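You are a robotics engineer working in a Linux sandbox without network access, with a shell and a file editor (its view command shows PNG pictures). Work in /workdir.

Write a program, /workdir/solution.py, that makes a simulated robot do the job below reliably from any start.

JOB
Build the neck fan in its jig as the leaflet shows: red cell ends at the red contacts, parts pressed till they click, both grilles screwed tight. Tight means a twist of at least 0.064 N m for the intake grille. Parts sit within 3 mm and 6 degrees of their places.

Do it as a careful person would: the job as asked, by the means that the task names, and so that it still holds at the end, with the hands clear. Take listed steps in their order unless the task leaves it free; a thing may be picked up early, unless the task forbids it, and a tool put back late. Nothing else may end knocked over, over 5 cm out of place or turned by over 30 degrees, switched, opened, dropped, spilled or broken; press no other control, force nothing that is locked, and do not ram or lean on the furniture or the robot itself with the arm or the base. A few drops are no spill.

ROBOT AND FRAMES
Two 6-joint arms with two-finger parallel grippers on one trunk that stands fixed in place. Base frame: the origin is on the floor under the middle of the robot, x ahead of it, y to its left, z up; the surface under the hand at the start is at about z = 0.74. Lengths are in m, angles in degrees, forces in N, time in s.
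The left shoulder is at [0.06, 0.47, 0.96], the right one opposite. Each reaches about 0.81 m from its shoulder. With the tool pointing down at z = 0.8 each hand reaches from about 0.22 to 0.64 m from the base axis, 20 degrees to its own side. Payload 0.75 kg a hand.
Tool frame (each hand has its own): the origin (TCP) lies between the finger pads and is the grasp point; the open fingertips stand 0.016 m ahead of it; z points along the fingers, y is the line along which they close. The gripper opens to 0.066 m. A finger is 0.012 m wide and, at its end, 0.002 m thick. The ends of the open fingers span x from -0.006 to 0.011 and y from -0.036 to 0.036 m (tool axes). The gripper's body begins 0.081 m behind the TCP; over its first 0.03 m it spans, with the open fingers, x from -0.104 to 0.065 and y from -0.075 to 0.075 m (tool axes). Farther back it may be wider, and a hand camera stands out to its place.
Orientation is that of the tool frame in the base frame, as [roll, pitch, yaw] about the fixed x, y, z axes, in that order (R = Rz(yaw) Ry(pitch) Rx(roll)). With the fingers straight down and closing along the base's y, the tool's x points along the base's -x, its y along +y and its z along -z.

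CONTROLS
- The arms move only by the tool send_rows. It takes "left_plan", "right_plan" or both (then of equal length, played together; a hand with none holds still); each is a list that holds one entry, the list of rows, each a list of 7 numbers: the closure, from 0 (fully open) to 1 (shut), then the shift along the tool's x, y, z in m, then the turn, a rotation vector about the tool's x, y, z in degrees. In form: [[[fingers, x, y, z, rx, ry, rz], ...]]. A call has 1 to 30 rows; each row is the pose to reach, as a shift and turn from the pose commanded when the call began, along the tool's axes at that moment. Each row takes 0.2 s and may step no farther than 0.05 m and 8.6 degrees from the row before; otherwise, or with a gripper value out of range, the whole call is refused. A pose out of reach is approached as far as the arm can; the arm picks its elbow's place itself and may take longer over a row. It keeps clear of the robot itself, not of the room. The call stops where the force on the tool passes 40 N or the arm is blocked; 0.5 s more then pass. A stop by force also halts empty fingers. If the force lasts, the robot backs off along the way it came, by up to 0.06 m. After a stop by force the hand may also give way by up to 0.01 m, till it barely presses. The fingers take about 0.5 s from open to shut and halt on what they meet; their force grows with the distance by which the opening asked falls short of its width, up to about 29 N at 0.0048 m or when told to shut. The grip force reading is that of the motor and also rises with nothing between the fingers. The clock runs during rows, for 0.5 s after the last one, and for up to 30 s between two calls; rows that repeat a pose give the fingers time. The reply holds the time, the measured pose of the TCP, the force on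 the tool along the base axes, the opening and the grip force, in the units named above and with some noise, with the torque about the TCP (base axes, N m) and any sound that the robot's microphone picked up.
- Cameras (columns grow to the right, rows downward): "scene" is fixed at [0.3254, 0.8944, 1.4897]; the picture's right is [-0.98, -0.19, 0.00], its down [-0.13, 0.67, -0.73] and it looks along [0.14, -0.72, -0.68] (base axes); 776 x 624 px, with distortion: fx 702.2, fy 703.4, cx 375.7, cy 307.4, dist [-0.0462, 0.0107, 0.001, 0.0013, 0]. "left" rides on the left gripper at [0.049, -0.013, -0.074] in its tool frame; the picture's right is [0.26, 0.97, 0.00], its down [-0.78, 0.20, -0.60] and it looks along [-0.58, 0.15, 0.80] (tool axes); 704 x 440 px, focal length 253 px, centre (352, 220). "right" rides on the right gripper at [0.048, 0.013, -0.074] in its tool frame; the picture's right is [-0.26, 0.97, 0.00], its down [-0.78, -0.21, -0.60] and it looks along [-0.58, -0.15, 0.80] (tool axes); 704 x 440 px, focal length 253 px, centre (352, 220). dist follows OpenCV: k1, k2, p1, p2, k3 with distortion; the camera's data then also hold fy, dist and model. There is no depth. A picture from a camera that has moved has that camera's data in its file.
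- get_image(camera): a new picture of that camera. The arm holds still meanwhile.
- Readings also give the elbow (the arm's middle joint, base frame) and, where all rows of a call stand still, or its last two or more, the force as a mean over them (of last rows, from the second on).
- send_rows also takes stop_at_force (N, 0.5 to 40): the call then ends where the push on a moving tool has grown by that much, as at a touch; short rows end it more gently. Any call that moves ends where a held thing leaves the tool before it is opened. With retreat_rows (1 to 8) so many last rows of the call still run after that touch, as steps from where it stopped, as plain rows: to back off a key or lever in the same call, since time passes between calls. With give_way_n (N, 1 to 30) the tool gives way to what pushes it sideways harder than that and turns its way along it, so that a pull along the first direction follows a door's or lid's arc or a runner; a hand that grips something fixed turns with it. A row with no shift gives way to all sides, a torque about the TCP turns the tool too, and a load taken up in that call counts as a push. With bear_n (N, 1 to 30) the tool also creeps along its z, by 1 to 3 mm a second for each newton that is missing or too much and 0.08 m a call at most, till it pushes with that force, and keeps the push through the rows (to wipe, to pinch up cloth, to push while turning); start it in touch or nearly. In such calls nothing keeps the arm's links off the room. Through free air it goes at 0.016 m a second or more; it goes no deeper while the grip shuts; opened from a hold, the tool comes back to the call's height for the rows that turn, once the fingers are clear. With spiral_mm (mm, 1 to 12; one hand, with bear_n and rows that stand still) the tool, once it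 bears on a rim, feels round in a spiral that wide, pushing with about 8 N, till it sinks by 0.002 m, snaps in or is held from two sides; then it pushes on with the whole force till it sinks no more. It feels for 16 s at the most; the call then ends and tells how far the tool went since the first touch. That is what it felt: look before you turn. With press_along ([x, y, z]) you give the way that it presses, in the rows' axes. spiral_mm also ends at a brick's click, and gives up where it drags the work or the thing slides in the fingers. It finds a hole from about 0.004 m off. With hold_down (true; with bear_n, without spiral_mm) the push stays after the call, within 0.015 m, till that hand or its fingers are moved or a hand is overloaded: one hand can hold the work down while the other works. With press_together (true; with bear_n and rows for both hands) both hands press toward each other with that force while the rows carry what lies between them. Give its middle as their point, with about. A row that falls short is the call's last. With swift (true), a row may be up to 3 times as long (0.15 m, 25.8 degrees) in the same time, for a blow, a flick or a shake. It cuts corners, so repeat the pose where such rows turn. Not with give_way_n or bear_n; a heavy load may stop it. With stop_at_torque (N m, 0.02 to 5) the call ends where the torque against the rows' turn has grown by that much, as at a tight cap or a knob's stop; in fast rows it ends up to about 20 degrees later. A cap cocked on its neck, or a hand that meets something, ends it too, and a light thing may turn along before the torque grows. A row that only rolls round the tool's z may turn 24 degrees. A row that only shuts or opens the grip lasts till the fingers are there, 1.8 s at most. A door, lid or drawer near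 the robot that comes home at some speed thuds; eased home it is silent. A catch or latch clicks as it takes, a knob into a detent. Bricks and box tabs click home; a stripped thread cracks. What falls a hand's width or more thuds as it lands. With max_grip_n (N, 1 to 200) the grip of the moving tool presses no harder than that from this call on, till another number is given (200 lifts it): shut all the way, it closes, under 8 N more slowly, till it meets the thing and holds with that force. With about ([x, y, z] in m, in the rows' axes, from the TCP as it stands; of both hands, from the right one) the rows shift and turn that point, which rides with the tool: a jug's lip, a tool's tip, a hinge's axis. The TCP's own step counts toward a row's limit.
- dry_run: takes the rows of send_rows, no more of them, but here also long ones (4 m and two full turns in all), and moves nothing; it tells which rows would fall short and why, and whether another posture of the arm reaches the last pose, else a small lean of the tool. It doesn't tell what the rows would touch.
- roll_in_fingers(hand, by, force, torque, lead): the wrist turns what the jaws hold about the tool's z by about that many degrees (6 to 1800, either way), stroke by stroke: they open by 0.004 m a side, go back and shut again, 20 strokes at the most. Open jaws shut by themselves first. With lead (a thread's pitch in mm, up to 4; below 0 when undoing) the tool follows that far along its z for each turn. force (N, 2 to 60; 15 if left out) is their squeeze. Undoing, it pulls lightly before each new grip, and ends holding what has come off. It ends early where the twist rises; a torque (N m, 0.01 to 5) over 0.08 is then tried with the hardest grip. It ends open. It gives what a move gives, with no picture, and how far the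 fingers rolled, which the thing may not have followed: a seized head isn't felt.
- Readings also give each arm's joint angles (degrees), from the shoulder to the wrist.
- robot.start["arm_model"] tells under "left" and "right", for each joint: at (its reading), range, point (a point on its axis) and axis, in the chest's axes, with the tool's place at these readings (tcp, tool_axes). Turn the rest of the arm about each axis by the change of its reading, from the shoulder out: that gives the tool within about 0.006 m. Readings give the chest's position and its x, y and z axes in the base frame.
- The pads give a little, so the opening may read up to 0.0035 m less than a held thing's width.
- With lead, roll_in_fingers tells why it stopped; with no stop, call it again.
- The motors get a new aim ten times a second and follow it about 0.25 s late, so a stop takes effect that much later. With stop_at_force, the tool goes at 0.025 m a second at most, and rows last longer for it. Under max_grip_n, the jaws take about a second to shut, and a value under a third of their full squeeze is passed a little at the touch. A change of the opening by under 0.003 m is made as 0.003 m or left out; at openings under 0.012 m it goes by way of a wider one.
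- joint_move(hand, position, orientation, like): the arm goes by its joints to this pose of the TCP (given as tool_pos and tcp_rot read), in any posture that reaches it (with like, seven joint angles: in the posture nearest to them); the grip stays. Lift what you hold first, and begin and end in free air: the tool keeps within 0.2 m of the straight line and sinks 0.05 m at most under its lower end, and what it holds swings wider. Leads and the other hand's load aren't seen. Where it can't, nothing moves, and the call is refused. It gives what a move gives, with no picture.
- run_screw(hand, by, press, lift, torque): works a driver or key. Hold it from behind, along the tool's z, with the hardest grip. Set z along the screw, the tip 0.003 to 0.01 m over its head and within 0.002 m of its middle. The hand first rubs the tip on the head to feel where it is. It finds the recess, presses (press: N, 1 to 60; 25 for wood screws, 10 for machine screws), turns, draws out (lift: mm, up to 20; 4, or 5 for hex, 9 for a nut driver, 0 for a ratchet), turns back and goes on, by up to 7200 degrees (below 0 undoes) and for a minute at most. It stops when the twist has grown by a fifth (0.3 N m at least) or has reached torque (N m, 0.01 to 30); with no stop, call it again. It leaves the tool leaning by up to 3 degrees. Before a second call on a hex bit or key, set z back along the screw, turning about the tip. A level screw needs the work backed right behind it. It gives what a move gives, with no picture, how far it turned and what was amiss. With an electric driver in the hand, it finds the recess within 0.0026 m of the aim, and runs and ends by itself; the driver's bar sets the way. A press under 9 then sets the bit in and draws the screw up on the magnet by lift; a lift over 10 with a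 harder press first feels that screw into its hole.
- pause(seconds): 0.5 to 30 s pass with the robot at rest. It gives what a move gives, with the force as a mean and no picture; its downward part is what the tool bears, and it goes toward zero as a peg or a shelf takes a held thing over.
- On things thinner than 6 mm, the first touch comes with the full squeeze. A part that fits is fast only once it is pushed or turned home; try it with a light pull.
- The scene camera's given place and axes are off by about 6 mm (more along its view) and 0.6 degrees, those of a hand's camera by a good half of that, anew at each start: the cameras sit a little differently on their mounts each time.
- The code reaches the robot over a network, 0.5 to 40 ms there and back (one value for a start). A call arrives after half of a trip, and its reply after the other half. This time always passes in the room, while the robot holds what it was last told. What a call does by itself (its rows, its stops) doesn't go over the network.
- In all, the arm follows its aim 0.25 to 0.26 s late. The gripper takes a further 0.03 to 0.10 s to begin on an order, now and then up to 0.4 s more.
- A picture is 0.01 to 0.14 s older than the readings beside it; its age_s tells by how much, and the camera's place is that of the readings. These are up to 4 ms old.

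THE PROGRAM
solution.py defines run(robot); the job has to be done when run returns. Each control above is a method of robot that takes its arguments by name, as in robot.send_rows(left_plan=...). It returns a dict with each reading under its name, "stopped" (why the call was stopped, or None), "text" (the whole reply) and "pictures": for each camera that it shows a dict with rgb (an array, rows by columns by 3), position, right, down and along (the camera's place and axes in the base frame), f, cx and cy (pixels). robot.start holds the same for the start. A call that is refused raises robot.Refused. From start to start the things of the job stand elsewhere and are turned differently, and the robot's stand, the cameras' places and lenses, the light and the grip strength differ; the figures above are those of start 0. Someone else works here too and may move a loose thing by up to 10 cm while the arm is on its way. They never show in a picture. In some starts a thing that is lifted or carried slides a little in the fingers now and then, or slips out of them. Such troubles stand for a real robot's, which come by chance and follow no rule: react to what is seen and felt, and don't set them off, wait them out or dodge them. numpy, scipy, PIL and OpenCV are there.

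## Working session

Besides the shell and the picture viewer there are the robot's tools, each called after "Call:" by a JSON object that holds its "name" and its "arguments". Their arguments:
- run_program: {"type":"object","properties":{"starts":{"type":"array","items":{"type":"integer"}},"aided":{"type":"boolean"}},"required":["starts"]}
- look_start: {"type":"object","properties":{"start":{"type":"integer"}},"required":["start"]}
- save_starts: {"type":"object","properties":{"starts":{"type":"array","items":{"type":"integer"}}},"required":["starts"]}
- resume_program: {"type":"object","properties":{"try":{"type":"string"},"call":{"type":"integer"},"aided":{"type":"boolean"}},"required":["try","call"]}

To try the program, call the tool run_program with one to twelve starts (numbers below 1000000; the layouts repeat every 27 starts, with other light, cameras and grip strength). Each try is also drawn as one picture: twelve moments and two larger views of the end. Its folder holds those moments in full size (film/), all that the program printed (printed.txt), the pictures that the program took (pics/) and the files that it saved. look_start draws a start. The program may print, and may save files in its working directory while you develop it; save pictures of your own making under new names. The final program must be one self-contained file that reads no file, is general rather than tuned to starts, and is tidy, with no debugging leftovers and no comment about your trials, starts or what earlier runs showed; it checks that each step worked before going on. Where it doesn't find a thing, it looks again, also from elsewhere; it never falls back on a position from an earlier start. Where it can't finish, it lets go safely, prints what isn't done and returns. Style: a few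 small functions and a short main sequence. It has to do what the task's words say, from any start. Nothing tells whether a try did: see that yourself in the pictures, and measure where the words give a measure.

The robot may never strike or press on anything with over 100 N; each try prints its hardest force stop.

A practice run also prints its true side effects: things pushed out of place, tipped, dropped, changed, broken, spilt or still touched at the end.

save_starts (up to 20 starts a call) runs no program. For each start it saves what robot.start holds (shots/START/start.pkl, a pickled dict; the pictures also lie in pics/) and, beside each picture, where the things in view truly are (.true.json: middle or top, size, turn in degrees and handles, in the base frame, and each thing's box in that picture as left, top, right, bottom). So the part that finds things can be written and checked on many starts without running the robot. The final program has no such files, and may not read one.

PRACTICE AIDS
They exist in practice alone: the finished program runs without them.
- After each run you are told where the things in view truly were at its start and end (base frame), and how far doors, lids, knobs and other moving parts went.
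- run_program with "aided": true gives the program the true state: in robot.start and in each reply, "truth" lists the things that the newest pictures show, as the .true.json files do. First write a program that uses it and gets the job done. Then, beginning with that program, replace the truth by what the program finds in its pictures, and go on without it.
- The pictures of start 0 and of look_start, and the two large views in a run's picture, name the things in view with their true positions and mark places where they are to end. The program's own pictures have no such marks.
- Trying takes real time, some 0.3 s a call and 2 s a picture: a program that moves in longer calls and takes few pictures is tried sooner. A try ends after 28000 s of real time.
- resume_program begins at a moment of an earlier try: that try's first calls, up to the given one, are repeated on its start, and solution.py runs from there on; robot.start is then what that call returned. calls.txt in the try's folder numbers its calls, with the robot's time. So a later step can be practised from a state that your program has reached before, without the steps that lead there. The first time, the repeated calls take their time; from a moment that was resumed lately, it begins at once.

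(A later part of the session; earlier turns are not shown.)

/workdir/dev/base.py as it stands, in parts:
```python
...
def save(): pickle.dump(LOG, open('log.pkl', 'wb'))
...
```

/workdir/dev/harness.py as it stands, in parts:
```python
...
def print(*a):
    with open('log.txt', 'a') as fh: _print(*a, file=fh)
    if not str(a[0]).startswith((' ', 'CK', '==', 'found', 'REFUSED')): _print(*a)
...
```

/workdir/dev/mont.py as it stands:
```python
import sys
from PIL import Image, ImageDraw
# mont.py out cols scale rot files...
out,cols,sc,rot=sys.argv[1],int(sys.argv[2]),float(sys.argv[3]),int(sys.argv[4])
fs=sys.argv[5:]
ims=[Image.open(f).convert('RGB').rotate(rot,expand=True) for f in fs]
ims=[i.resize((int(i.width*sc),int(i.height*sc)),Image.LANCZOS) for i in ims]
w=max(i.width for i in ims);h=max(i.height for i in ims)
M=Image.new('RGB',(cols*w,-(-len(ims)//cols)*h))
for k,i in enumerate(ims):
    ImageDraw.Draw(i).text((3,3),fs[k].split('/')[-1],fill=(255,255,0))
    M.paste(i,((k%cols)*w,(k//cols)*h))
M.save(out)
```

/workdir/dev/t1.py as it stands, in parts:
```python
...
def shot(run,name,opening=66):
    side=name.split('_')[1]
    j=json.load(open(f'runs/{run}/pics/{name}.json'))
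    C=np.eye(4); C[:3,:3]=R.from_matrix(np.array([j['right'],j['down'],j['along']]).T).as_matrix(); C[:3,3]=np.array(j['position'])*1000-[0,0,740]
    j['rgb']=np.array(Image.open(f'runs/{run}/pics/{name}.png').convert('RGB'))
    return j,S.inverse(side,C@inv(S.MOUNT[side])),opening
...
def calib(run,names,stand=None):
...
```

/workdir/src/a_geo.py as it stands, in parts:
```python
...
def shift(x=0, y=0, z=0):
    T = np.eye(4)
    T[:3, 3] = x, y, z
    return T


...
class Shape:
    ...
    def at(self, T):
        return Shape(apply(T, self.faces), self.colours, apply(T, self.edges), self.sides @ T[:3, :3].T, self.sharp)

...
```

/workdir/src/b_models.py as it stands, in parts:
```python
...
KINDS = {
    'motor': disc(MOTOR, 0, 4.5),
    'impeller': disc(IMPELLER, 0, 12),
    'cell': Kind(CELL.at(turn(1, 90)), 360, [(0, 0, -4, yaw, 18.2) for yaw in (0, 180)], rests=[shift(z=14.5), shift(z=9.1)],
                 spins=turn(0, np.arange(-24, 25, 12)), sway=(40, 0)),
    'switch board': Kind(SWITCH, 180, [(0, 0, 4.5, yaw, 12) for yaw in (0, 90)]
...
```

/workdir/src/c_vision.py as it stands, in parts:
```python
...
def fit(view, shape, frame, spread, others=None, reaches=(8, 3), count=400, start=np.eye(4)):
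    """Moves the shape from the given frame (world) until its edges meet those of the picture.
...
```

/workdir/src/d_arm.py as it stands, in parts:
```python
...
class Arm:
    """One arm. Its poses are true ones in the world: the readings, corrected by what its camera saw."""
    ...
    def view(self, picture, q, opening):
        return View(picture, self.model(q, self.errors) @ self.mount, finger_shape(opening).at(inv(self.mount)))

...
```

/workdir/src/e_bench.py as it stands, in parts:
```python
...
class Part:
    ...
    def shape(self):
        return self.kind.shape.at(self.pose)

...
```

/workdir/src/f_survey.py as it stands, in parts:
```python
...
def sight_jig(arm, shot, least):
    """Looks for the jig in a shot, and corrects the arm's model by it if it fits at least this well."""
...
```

View /workdir/runs/065_start264/film.png

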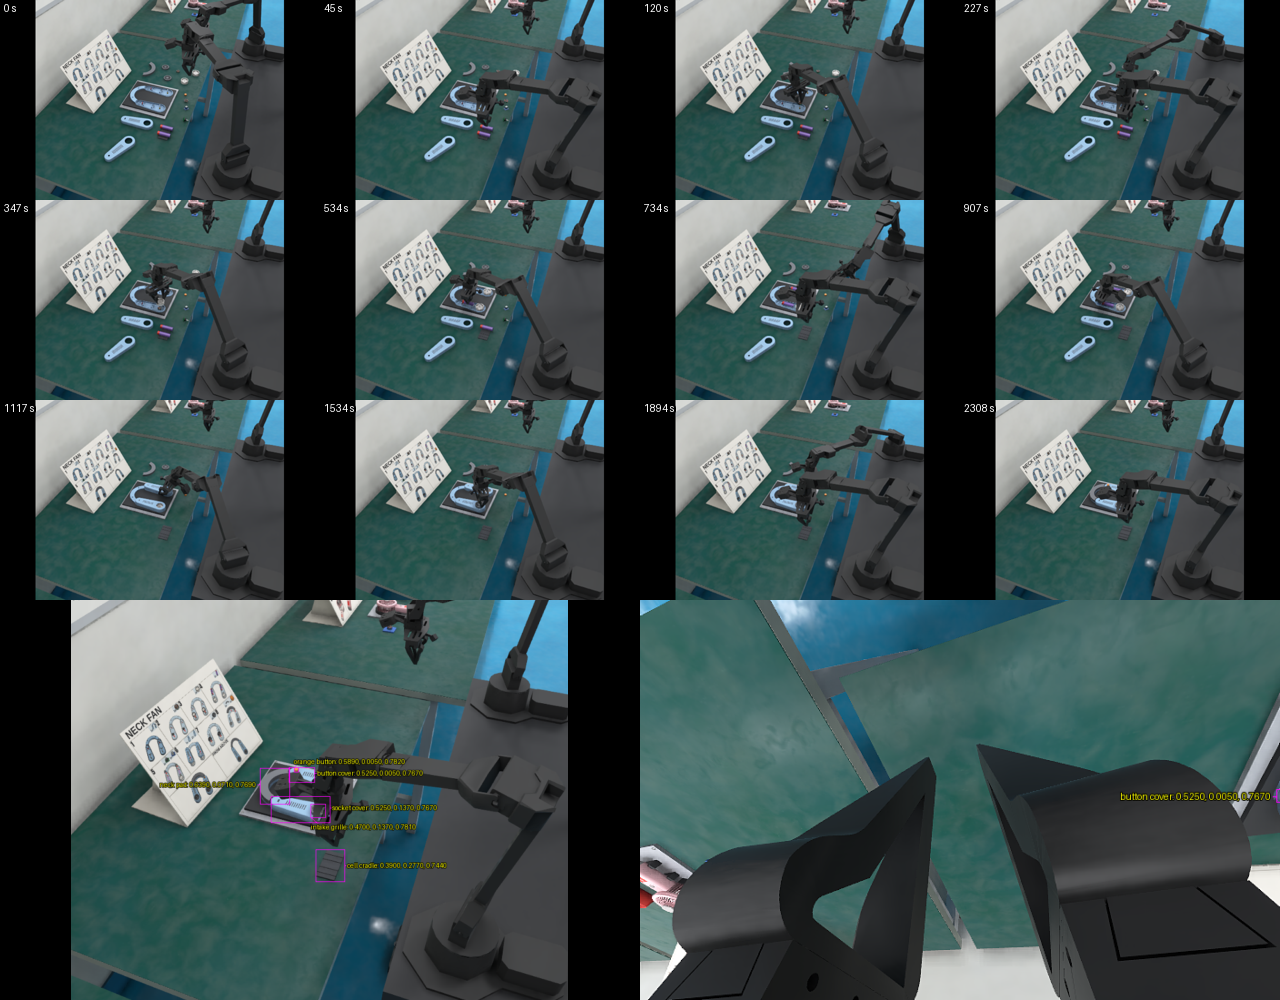

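```bash
cd /workdir; head -5 runs/065_start264/calls.txt; tail -32 runs/065_start264/calls.txt | cut -c1-170; ls runs/065_start264/pics | grep png | sort -n | tail -5; fs=""; for s in 254 255 256 257 258 259 260 261 262 263 264 265; do f=$(ls runs/065_start$s/pics | grep png | sort -n | tail -1); cp runs/065_start$s/pics/$f v/${s}_last.png; fs="$fs v/${s}_last.png"; done; python dev/mont.py v/a.png 3 0.75 0 $fs
```

```text
1 1.6 s joint_move
2 3.1 s joint_move
3 3.1 s get_image
4 4.8 s joint_move
5 4.8 s get_image
1723 2272.2 s get_image
1724 2273.5 s send_rows
1725 2274.4 s send_rows
1726 2275.3 s send_rows
1727 2276.3 s send_rows
1728 2277.2 s send_rows
1729 2278.1 s send_rows
1730 2279.1 s send_rows
1731 2280.0 s send_rows
1732 2280.9 s send_rows
1733 2282.1 s send_rows
1734 2283.2 s send_rows
1735 2284.3 s send_rows
1736 2285.2 s send_rows
1737 2286.4 s send_rows
1738 2287.7 s send_rows
1739 2288.6 s send_rows
1740 2289.6 s send_rows
1741 2290.5 s send_rows
1742 2291.5 s send_rows
1743 2292.4 s send_rows
1744 2293.4 s send_rows
1745 2294.3 s send_rows
1746 2295.2 s send_rows
1747 2296.5 s send_rows
1748 2298.3 s send_rows
1749 2303.4 s send_rows
1750 2303.4 s get_image
1751 2304.3 s joint_move
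1752 2305.7 s joint_move
1753 2306.9 s joint_move
1754 2308.2 s joint_move
1768_right.png
1777_right.png
1788_right.png
1794_right.png
1821_right.png
```

View /workdir/v/a.png

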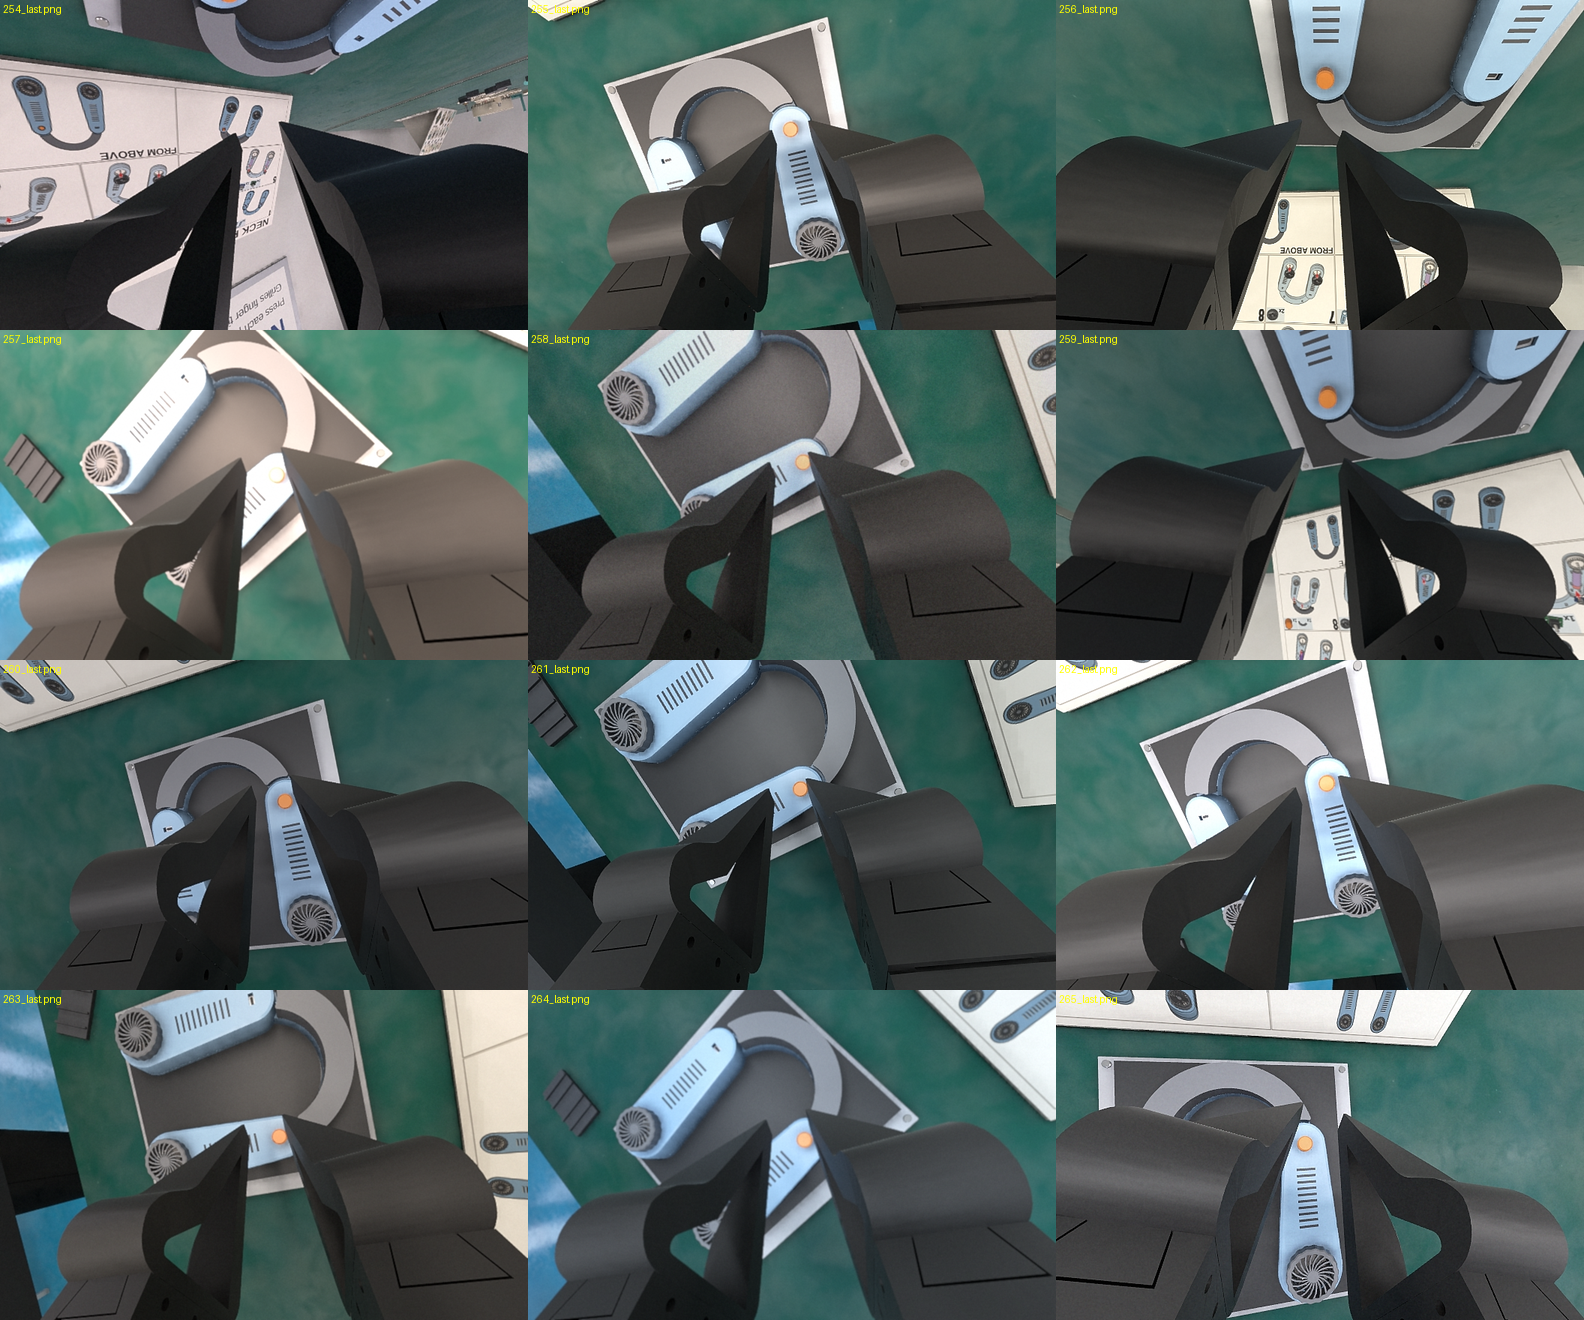

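```bash
cd /workdir; python - <<'E'
import glob,cv2,numpy as np,os
from PIL import Image
for s in range(254,266):
    fs=sorted(glob.glob(f'runs/065_start{s}/pics/*.png'),key=lambda f:int(os.path.basename(f).split('_')[0]))
    best=[]
    for k,f in enumerate(fs):
        a=np.array(Image.open(f).convert('RGB')).astype(int); r,g,b=a[...,0],a[...,1],a[...,2]
        m=np.uint8((b>g+25)&(r>g+12)&(b>r))
        m=cv2.morphologyEx(m,cv2.MORPH_OPEN,np.ones((3,3)))
        n,l,st,c=cv2.connectedComponentsWithStats(m)
        o=np.argsort(-st[1:,4])+1
        if n>2 and st[o[1],4]>250 and np.linalg.norm(c[o[0]]-c[o[1]])>110: best.append((k,st[o[1],4],f))
    last=best[-14:]
    k,ar,f=max(last,key=lambda x:x[1])
    print(s,len(fs),k,ar,f)
    Image.open(f).save(f'v/{s}_in.png')
E
python dev/mont.py v/a.png 3 0.8 0 v/2{54,55,56,57,58,59,60,61,62,63,64,65}_in.png
```

```text
254 174 62 5590 runs/065_start254/pics/636_left.png
255 132 58 5404 runs/065_start255/pics/494_left.png
256 125 28 6681 runs/065_start256/pics/082_left.png
257 124 53 5454 runs/065_start257/pics/465_left.png
258 130 55 4050 runs/065_start258/pics/416_left.png
259 124 53 4971 runs/065_start259/pics/444_left.png
260 132 58 5693 runs/065_start260/pics/453_left.png
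261 133 67 2059 runs/065_start261/pics/551_left.png
262 127 56 5892 runs/065_start262/pics/485_left.png
263 127 53 5782 runs/065_start263/pics/447_left.png
264 129 53 5383 runs/065_start264/pics/433_left.png
265 198 61 6012 runs/065_start265/pics/587_left.png
```

View /workdir/v/a.png

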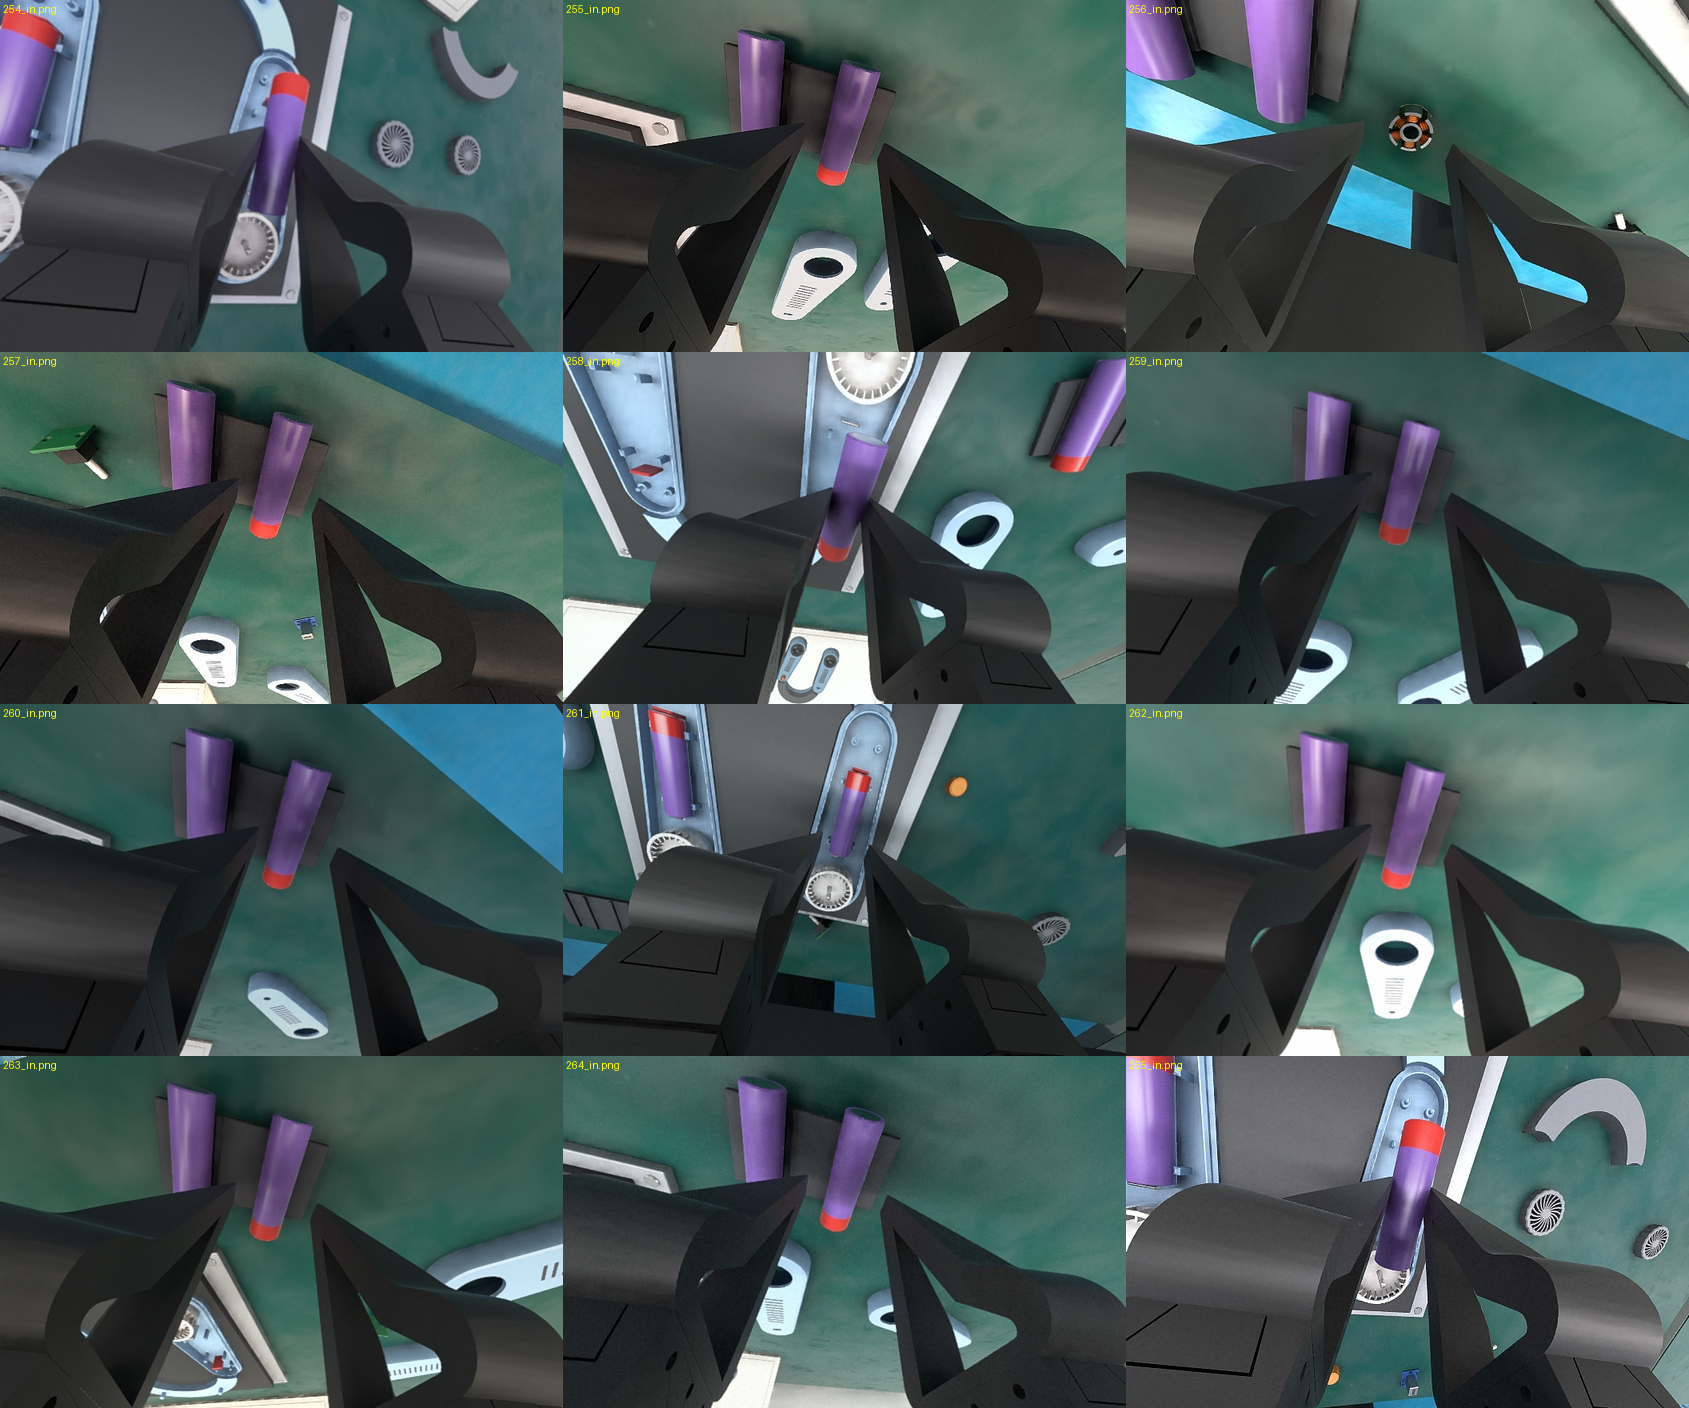

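```bash
cd /workdir; python - <<'E'
import glob,cv2,numpy as np,os
from PIL import Image
first={254:64,255:66,256:60,257:62,258:64,259:62,260:67,261:66,262:65,263:62,264:62,265:63}
for s in range(254,266):
    fs=sorted(glob.glob(f'runs/065_start{s}/pics/*.png'),key=lambda f:int(os.path.basename(f).split('_')[0]))
    best=[]
    for k,f in enumerate(fs):
        if k<first[s]+3: continue
        a=np.array(Image.open(f).convert('RGB')).astype(int); r,g,b=a[...,0],a[...,1],a[...,2]
        m=cv2.morphologyEx(np.uint8((r>g+70)&(r>b+60)&(g<b+35)),cv2.MORPH_OPEN,np.ones((3,3)))
        p=cv2.dilate(cv2.morphologyEx(np.uint8((b>g+25)&(r>g+12)&(b>r)),cv2.MORPH_OPEN,np.ones((5,5))),np.ones((11,11)))
        n,l,st,c=cv2.connectedComponentsWithStats(m)
        ar=sorted((st[j,4] for j in range(1,n) if p[l==j].any() and st[j,1]>2),reverse=True)
        if len(ar)>1: best.append((ar[1],k,f))
    ar,k,f=max(best) if best else (0,0,fs[first[s]+8])
    print(s,len(fs),k,ar,f)
    Image.open(f).save(f'v/{s}_in.png')
E
python dev/mont.py v/a.png 3 0.8 0 v/2{54,55,56,57,58,59,60,61,62,63,64,65}_in.png
```

```text
254 174 0 0 runs/065_start254/pics/795_left.png
255 132 69 456 runs/065_start255/pics/657_right.png
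256 125 68 1532 runs/065_start256/pics/608_left.png
257 124 73 639 runs/065_start257/pics/723_left.png
258 130 81 307 runs/065_start258/pics/825_left.png
259 124 71 315 runs/065_start259/pics/673_left.png
260 132 76 112 runs/065_start260/pics/688_left.png
261 133 80 343 runs/065_start261/pics/704_left.png
262 127 0 0 runs/065_start262/pics/712_right.png
263 127 0 0 runs/065_start263/pics/689_left.png
264 129 72 69 runs/065_start264/pics/714_left.png
265 198 80 264 runs/065_start265/pics/866_left.png
```

View /workdir/v/a.png

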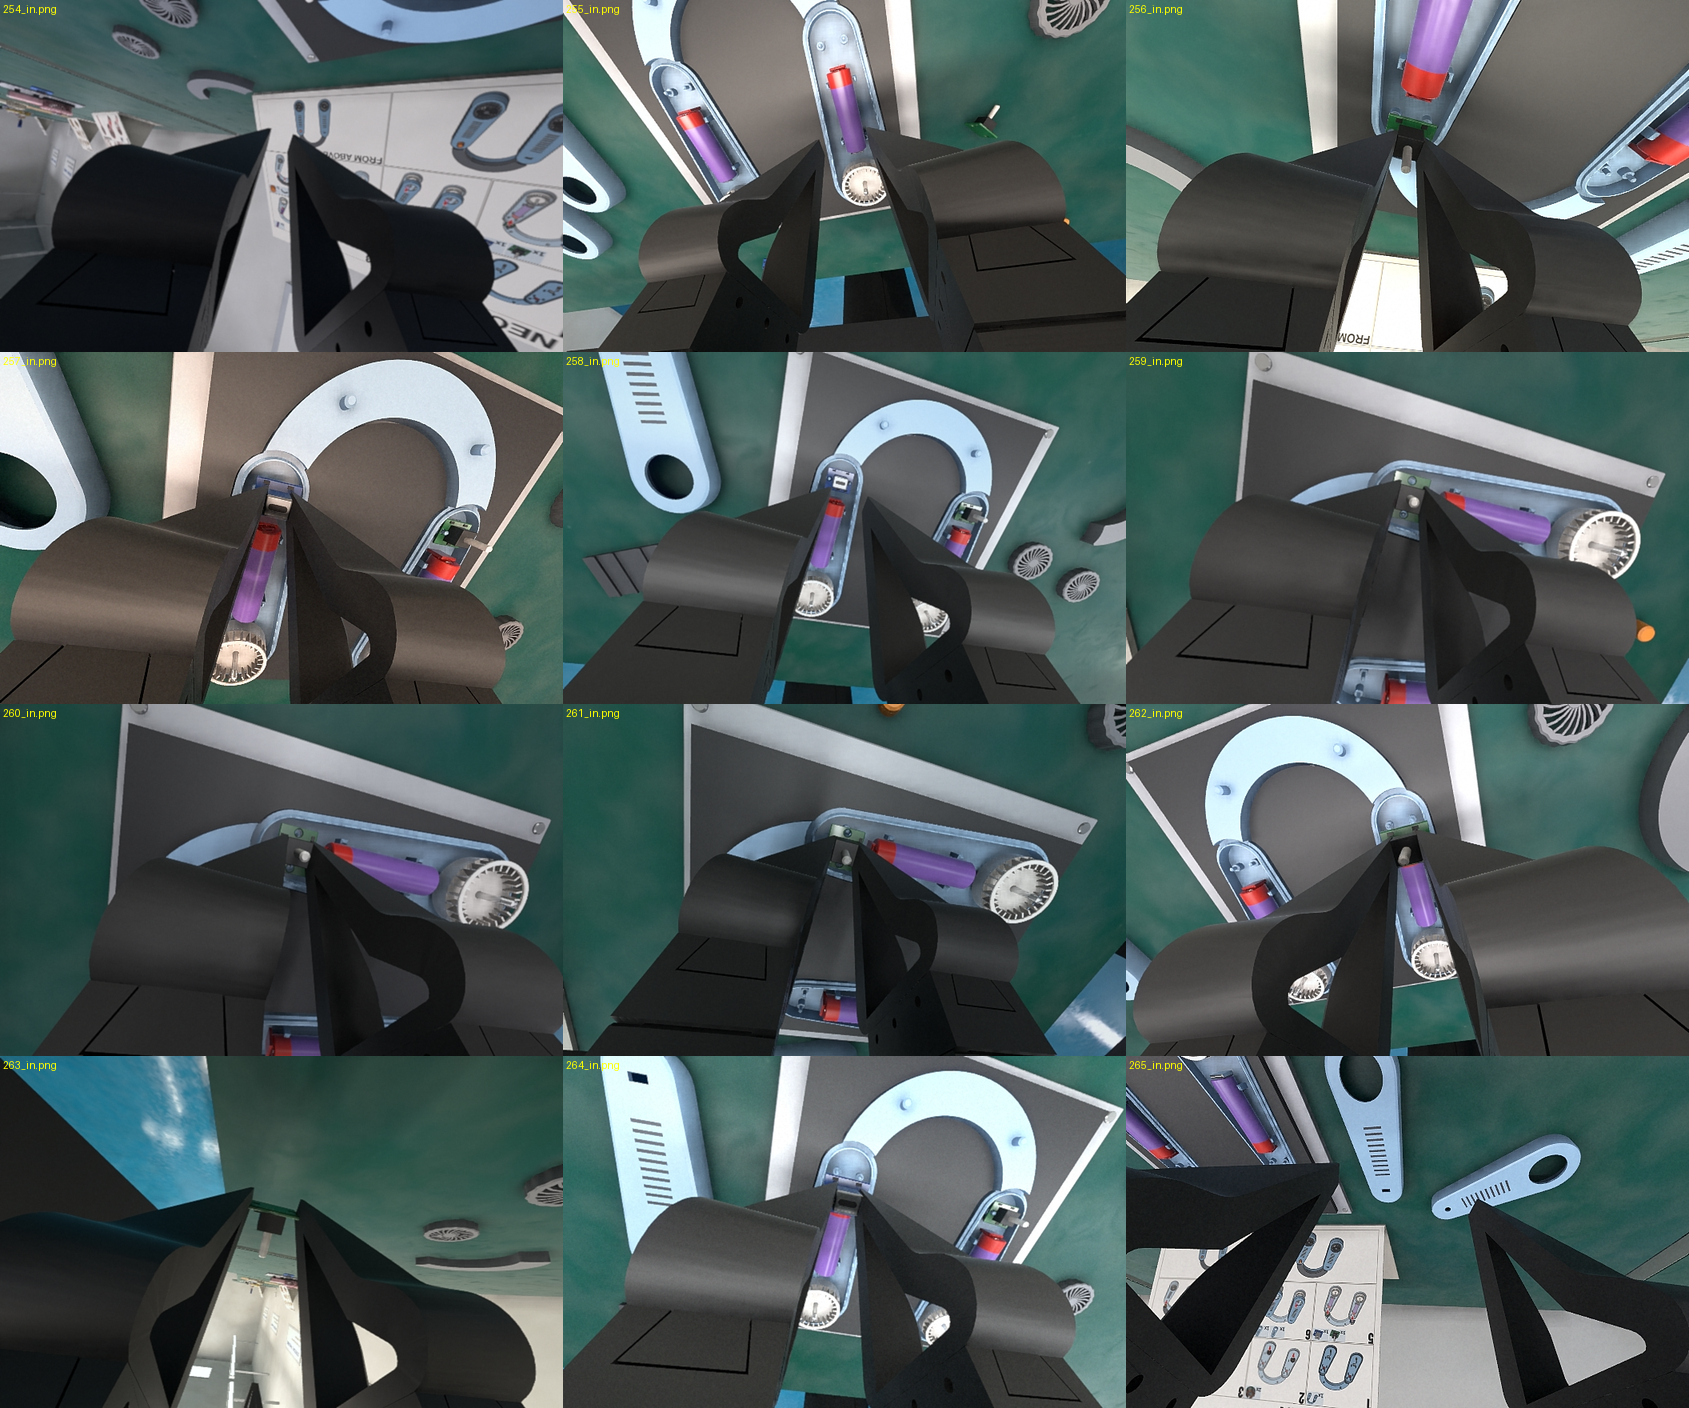

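```bash
cd /workdir; python - <<'E'
import glob,os,subprocess
def pics(s): return sorted(glob.glob(f'runs/065_start{s}/pics/*.png'),key=lambda f:int(os.path.basename(f).split('_')[0]))
a,b,c=pics(254),pics(263),pics(264)
fs=[a[65],a[76],a[79]]+[b[65],b[74],b[79]]+[c[-12],c[-9],c[-7]]
subprocess.run(['python','dev/mont.py','v/a.png','3','0.75','0']+fs)
d=pics(265)
subprocess.run(['python','dev/mont.py','v/b.png','6','0.42','0']+d[-48:])
E
cmp solution.py runs/065_start264/solution.py && echo same; grep -n -i -E "trial|start [0-9]|earlier|debug|truth|open\(|imwrite|savez|pickle" solution.py; grep -n "print(" solution.py
cd dev; python - <<'E'
import os; os.chdir('/workdir')
import sys; sys.path.insert(0,'dev')
from t1 import *
import glob
run='065_start264'
names=[os.path.basename(f)[:-4] for f in sorted(glob.glob(f'runs/{run}/pics/*.png'),key=lambda f:int(os.path.basename(f).split('_')[0]))]
L=calib(run,[n for n in names[:8] if 'left' in n][1:6]) if False else None
E
```

```text
same
1530:            print(f'{part.name}: {trouble}')
1547:                print(f'{arm.side} hand: {trouble}')
1557:        print(f'Stopped: {failure}.')
1560:    print('Not done: ' + ', '.join(undone) if undone else 'The neck fan is built.')
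```

View /workdir/v/a.png

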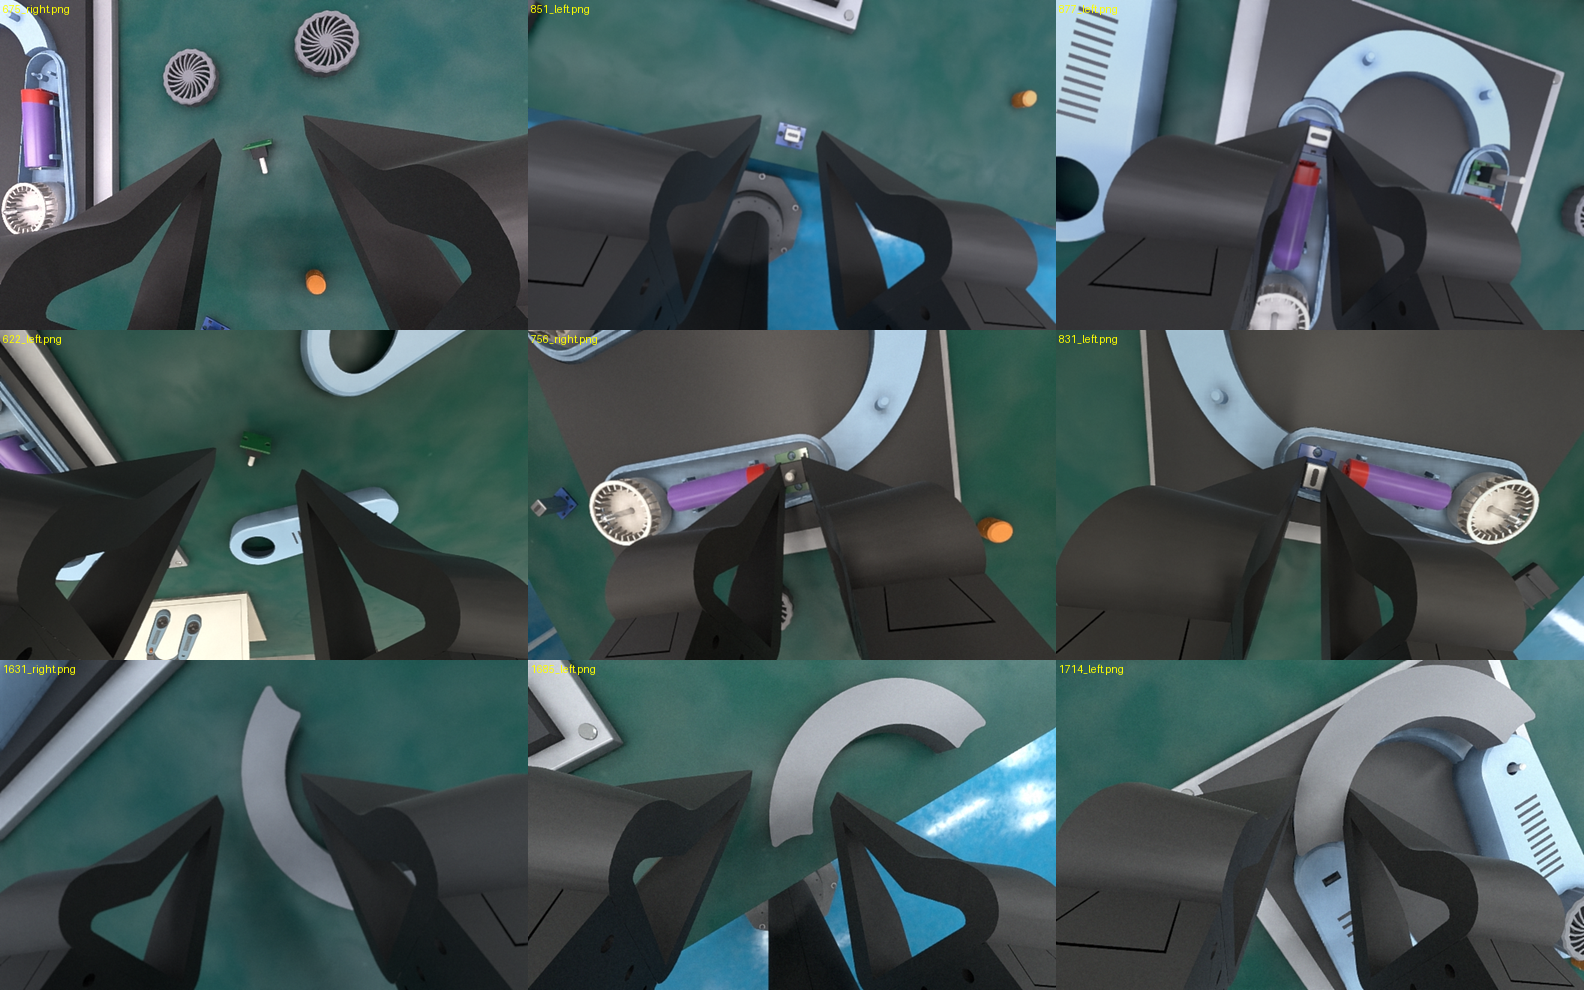

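View /workdir/v/b.png

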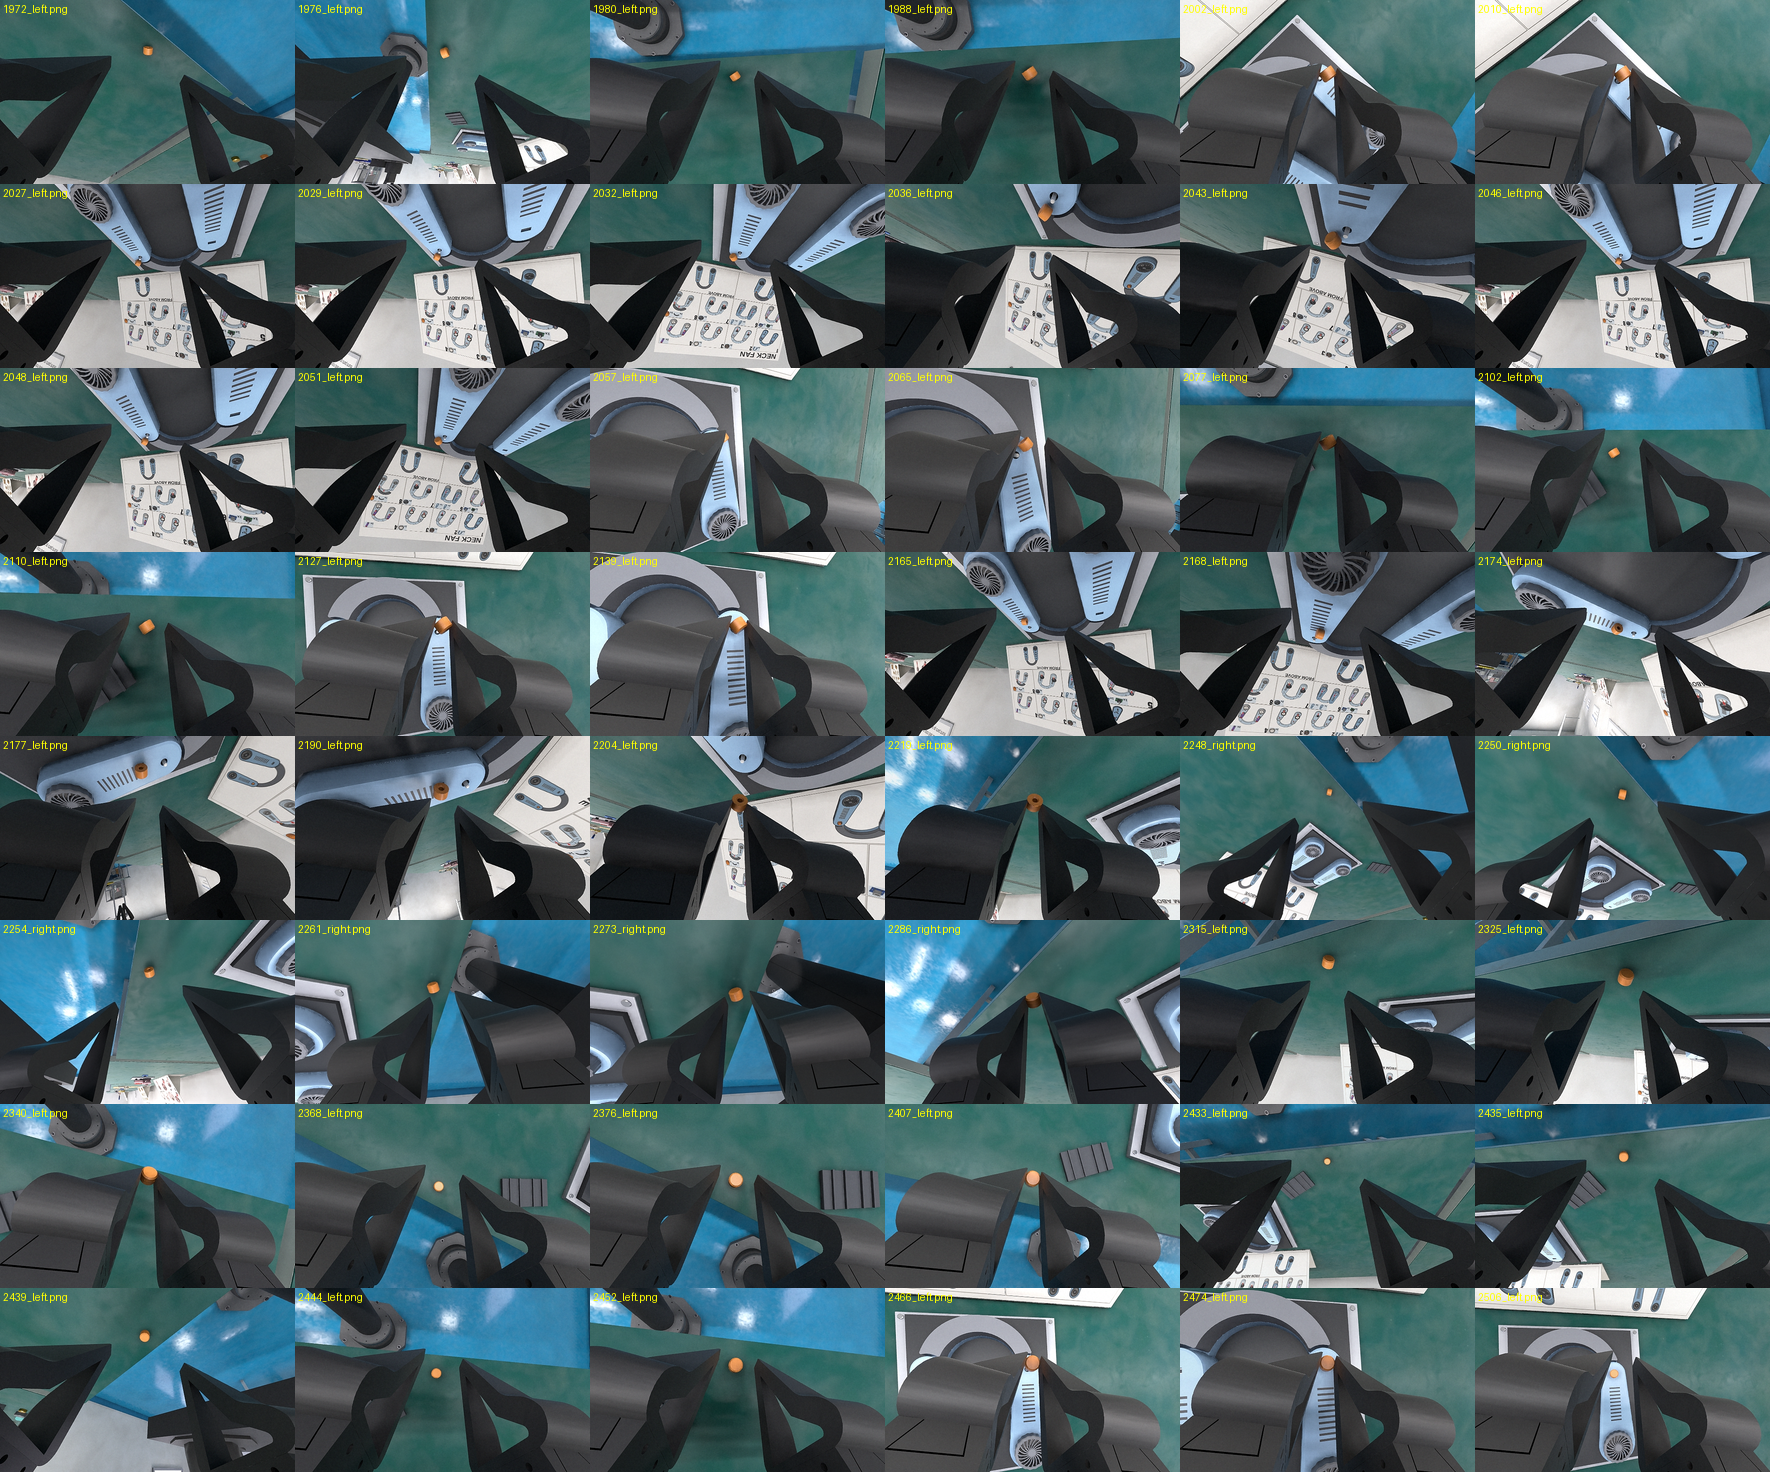

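```bash
cd /workdir; ls runs/065_start264/pics | grep png | sort -n | head -14 | tr '\n' ' '; cat > dev/t2.py <<'E'
import sys,os,glob; sys.path.insert(0,'/workdir/dev')
from t1 import *
run=sys.argv[1]
names=[os.path.basename(f)[:-4] for f in sorted(glob.glob(f'runs/{run}/pics/*.png'),key=lambda f:int(os.path.basename(f).split('_')[0]))]
arms={}
for side in ('left','right'):
    a=S.Arm(Rob,side,collections.Counter())
    if arms: a.stand=arms['left'].stand
    for n in [n for n in names[:16] if side in n and not n.startswith('000')][1:6]: S.sight_jig(a,shot(run,n),0.65)
    arms[side]=a; print(side,len(a.sightings))
base=sum([S.SHELL]+[S.KINDS[n].shape.at(S.shift(*p)) for n,*p in S.STEPS if 'cover' in n])
for n in names[-26:]:
    v=arms[n.split('_')[1]].view(*shot(run,n,66 if n in names[:-14] else 20))
    F,q,_=S.fit(v,base,np.eye(4),[5,5,4,1,1,1],S.JIG,(14,6,3),900)
    out=[]
    for y in (66,-66):
        G=F@S.shift(0,y,35.7)
        try:
            T,qq,c=S.fit(v,S.GRILLE,G,[.3,.3,3,.3,.3,.1],base.at(F),(8,4,3))
            out.append(f'y{y}: q {qq:.2f} dz {(inv(G)@T)[2,3]:+.1f} sd {np.sqrt(c[2,2]):.1f}')
        except Exception as e: out.append('-')
    print(n,f'shell {q:.2f}',*out)
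E
python dev/t2.py 065_start264
```

```text
000_left.png 000_right.png 000_scene.png 003_left.png 005_left.png 008_left.png 011_left.png 014_left.png 017_left.png 018_right.png 023_right.png 026_right.png 029_right.png 033_right.png left 5
right 4
1281_right shell 0.62 y66: q 0.00 dz +0.0 sd 3.0 y-66: q 0.10 dz -3.3 sd 0.5
1289_right shell 0.63 y66: q 0.00 dz +0.0 sd 3.0 y-66: q 0.14 dz -2.3 sd 0.3
1315_right shell 0.50 y66: q 0.84 dz +1.3 sd 0.1 y-66: q 0.55 dz +2.3 sd 0.2
1348_right shell 0.61 y66: q 0.83 dz +1.4 sd 0.2 y-66: q 0.61 dz +2.5 sd 0.2
1370_right shell 0.24 y66: q 0.77 dz +1.6 sd 0.1 y-66: q 0.33 dz -2.3 sd 0.2
1403_right shell 0.55 y66: q 0.82 dz +2.2 sd 0.1 y-66: q 0.59 dz +0.9 sd 0.2
1430_right shell 0.55 y66: q 0.83 dz +1.2 sd 0.1 y-66: q 0.60 dz +1.8 sd 0.2
1458_right shell 0.44 y66: q 0.81 dz +1.8 sd 0.2 y-66: q 0.59 dz +2.7 sd 0.2
1481_right shell 0.55 y66: q 0.84 dz +1.7 sd 0.1 y-66: q 0.63 dz +1.5 sd 0.2
1509_right shell 0.54 y66: q 0.84 dz +1.2 sd 0.1 y-66: q 0.63 dz +1.2 sd 0.2
1545_right shell 0.57 y66: q 0.83 dz +0.9 sd 0.1 y-66: q 0.62 dz +0.6 sd 0.2
1578_right shell 0.55 y66: q 0.84 dz +1.1 sd 0.1 y-66: q 0.62 dz +0.6 sd 0.2
1600_right shell 0.55 y66: q 0.83 dz +1.7 sd 0.2 y-66: q 0.64 dz +0.8 sd 0.2
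1621_right shell 0.57 y66: q 0.00 dz +0.0 sd 3.0 y-66: q 0.00 dz +0.0 sd 3.0
1631_right shell 0.41 y66: q 0.00 dz +0.0 sd 3.0 y-66: q 0.00 dz +0.0 sd 3.0
1648_right shell 0.00 y66: q 0.00 dz +0.0 sd 3.0 y-66: q 0.00 dz +0.0 sd 3.0
1677_left shell 0.64 y66: q 0.00 dz +0.0 sd 3.0 y-66: q 0.00 dz -0.0 sd 3.0
1685_left shell 0.00 y66: q 0.00 dz +0.0 sd 3.0 y-66: q 0.00 dz +0.0 sd 3.0
1705_left shell 0.51 y66: q 0.00 dz -0.0 sd 3.0 y-66: q 0.04 dz +0.9 sd 0.7
1714_left shell 0.48 y66: q 0.00 dz +0.0 sd 3.0 y-66: q 0.00 dz +0.0 sd 3.0
1761_left shell 0.51 y66: q 0.00 dz +0.0 sd 3.0 y-66: q 0.23 dz -0.6 sd 0.5
1768_right shell 0.47 y66: q 0.00 dz +0.0 sd 3.0 y-66: q 0.55 dz -0.2 sd 0.2
1777_right shell 0.48 y66: q 0.00 dz +0.0 sd 3.0 y-66: q 0.48 dz +0.7 sd 0.3
1788_right shell 0.45 y66: q 0.78 dz +0.7 sd 0.2 y-66: q 0.00 dz +0.0 sd 3.0
1794_right shell 0.47 y66: q 0.70 dz +0.4 sd 0.2 y-66: q 0.00 dz +0.0 sd 3.0
1821_right shell 0.45 y66: q 0.81 dz +0.0 sd 0.2 y-66: q 0.00 dz +0.0 sd 3.0
```

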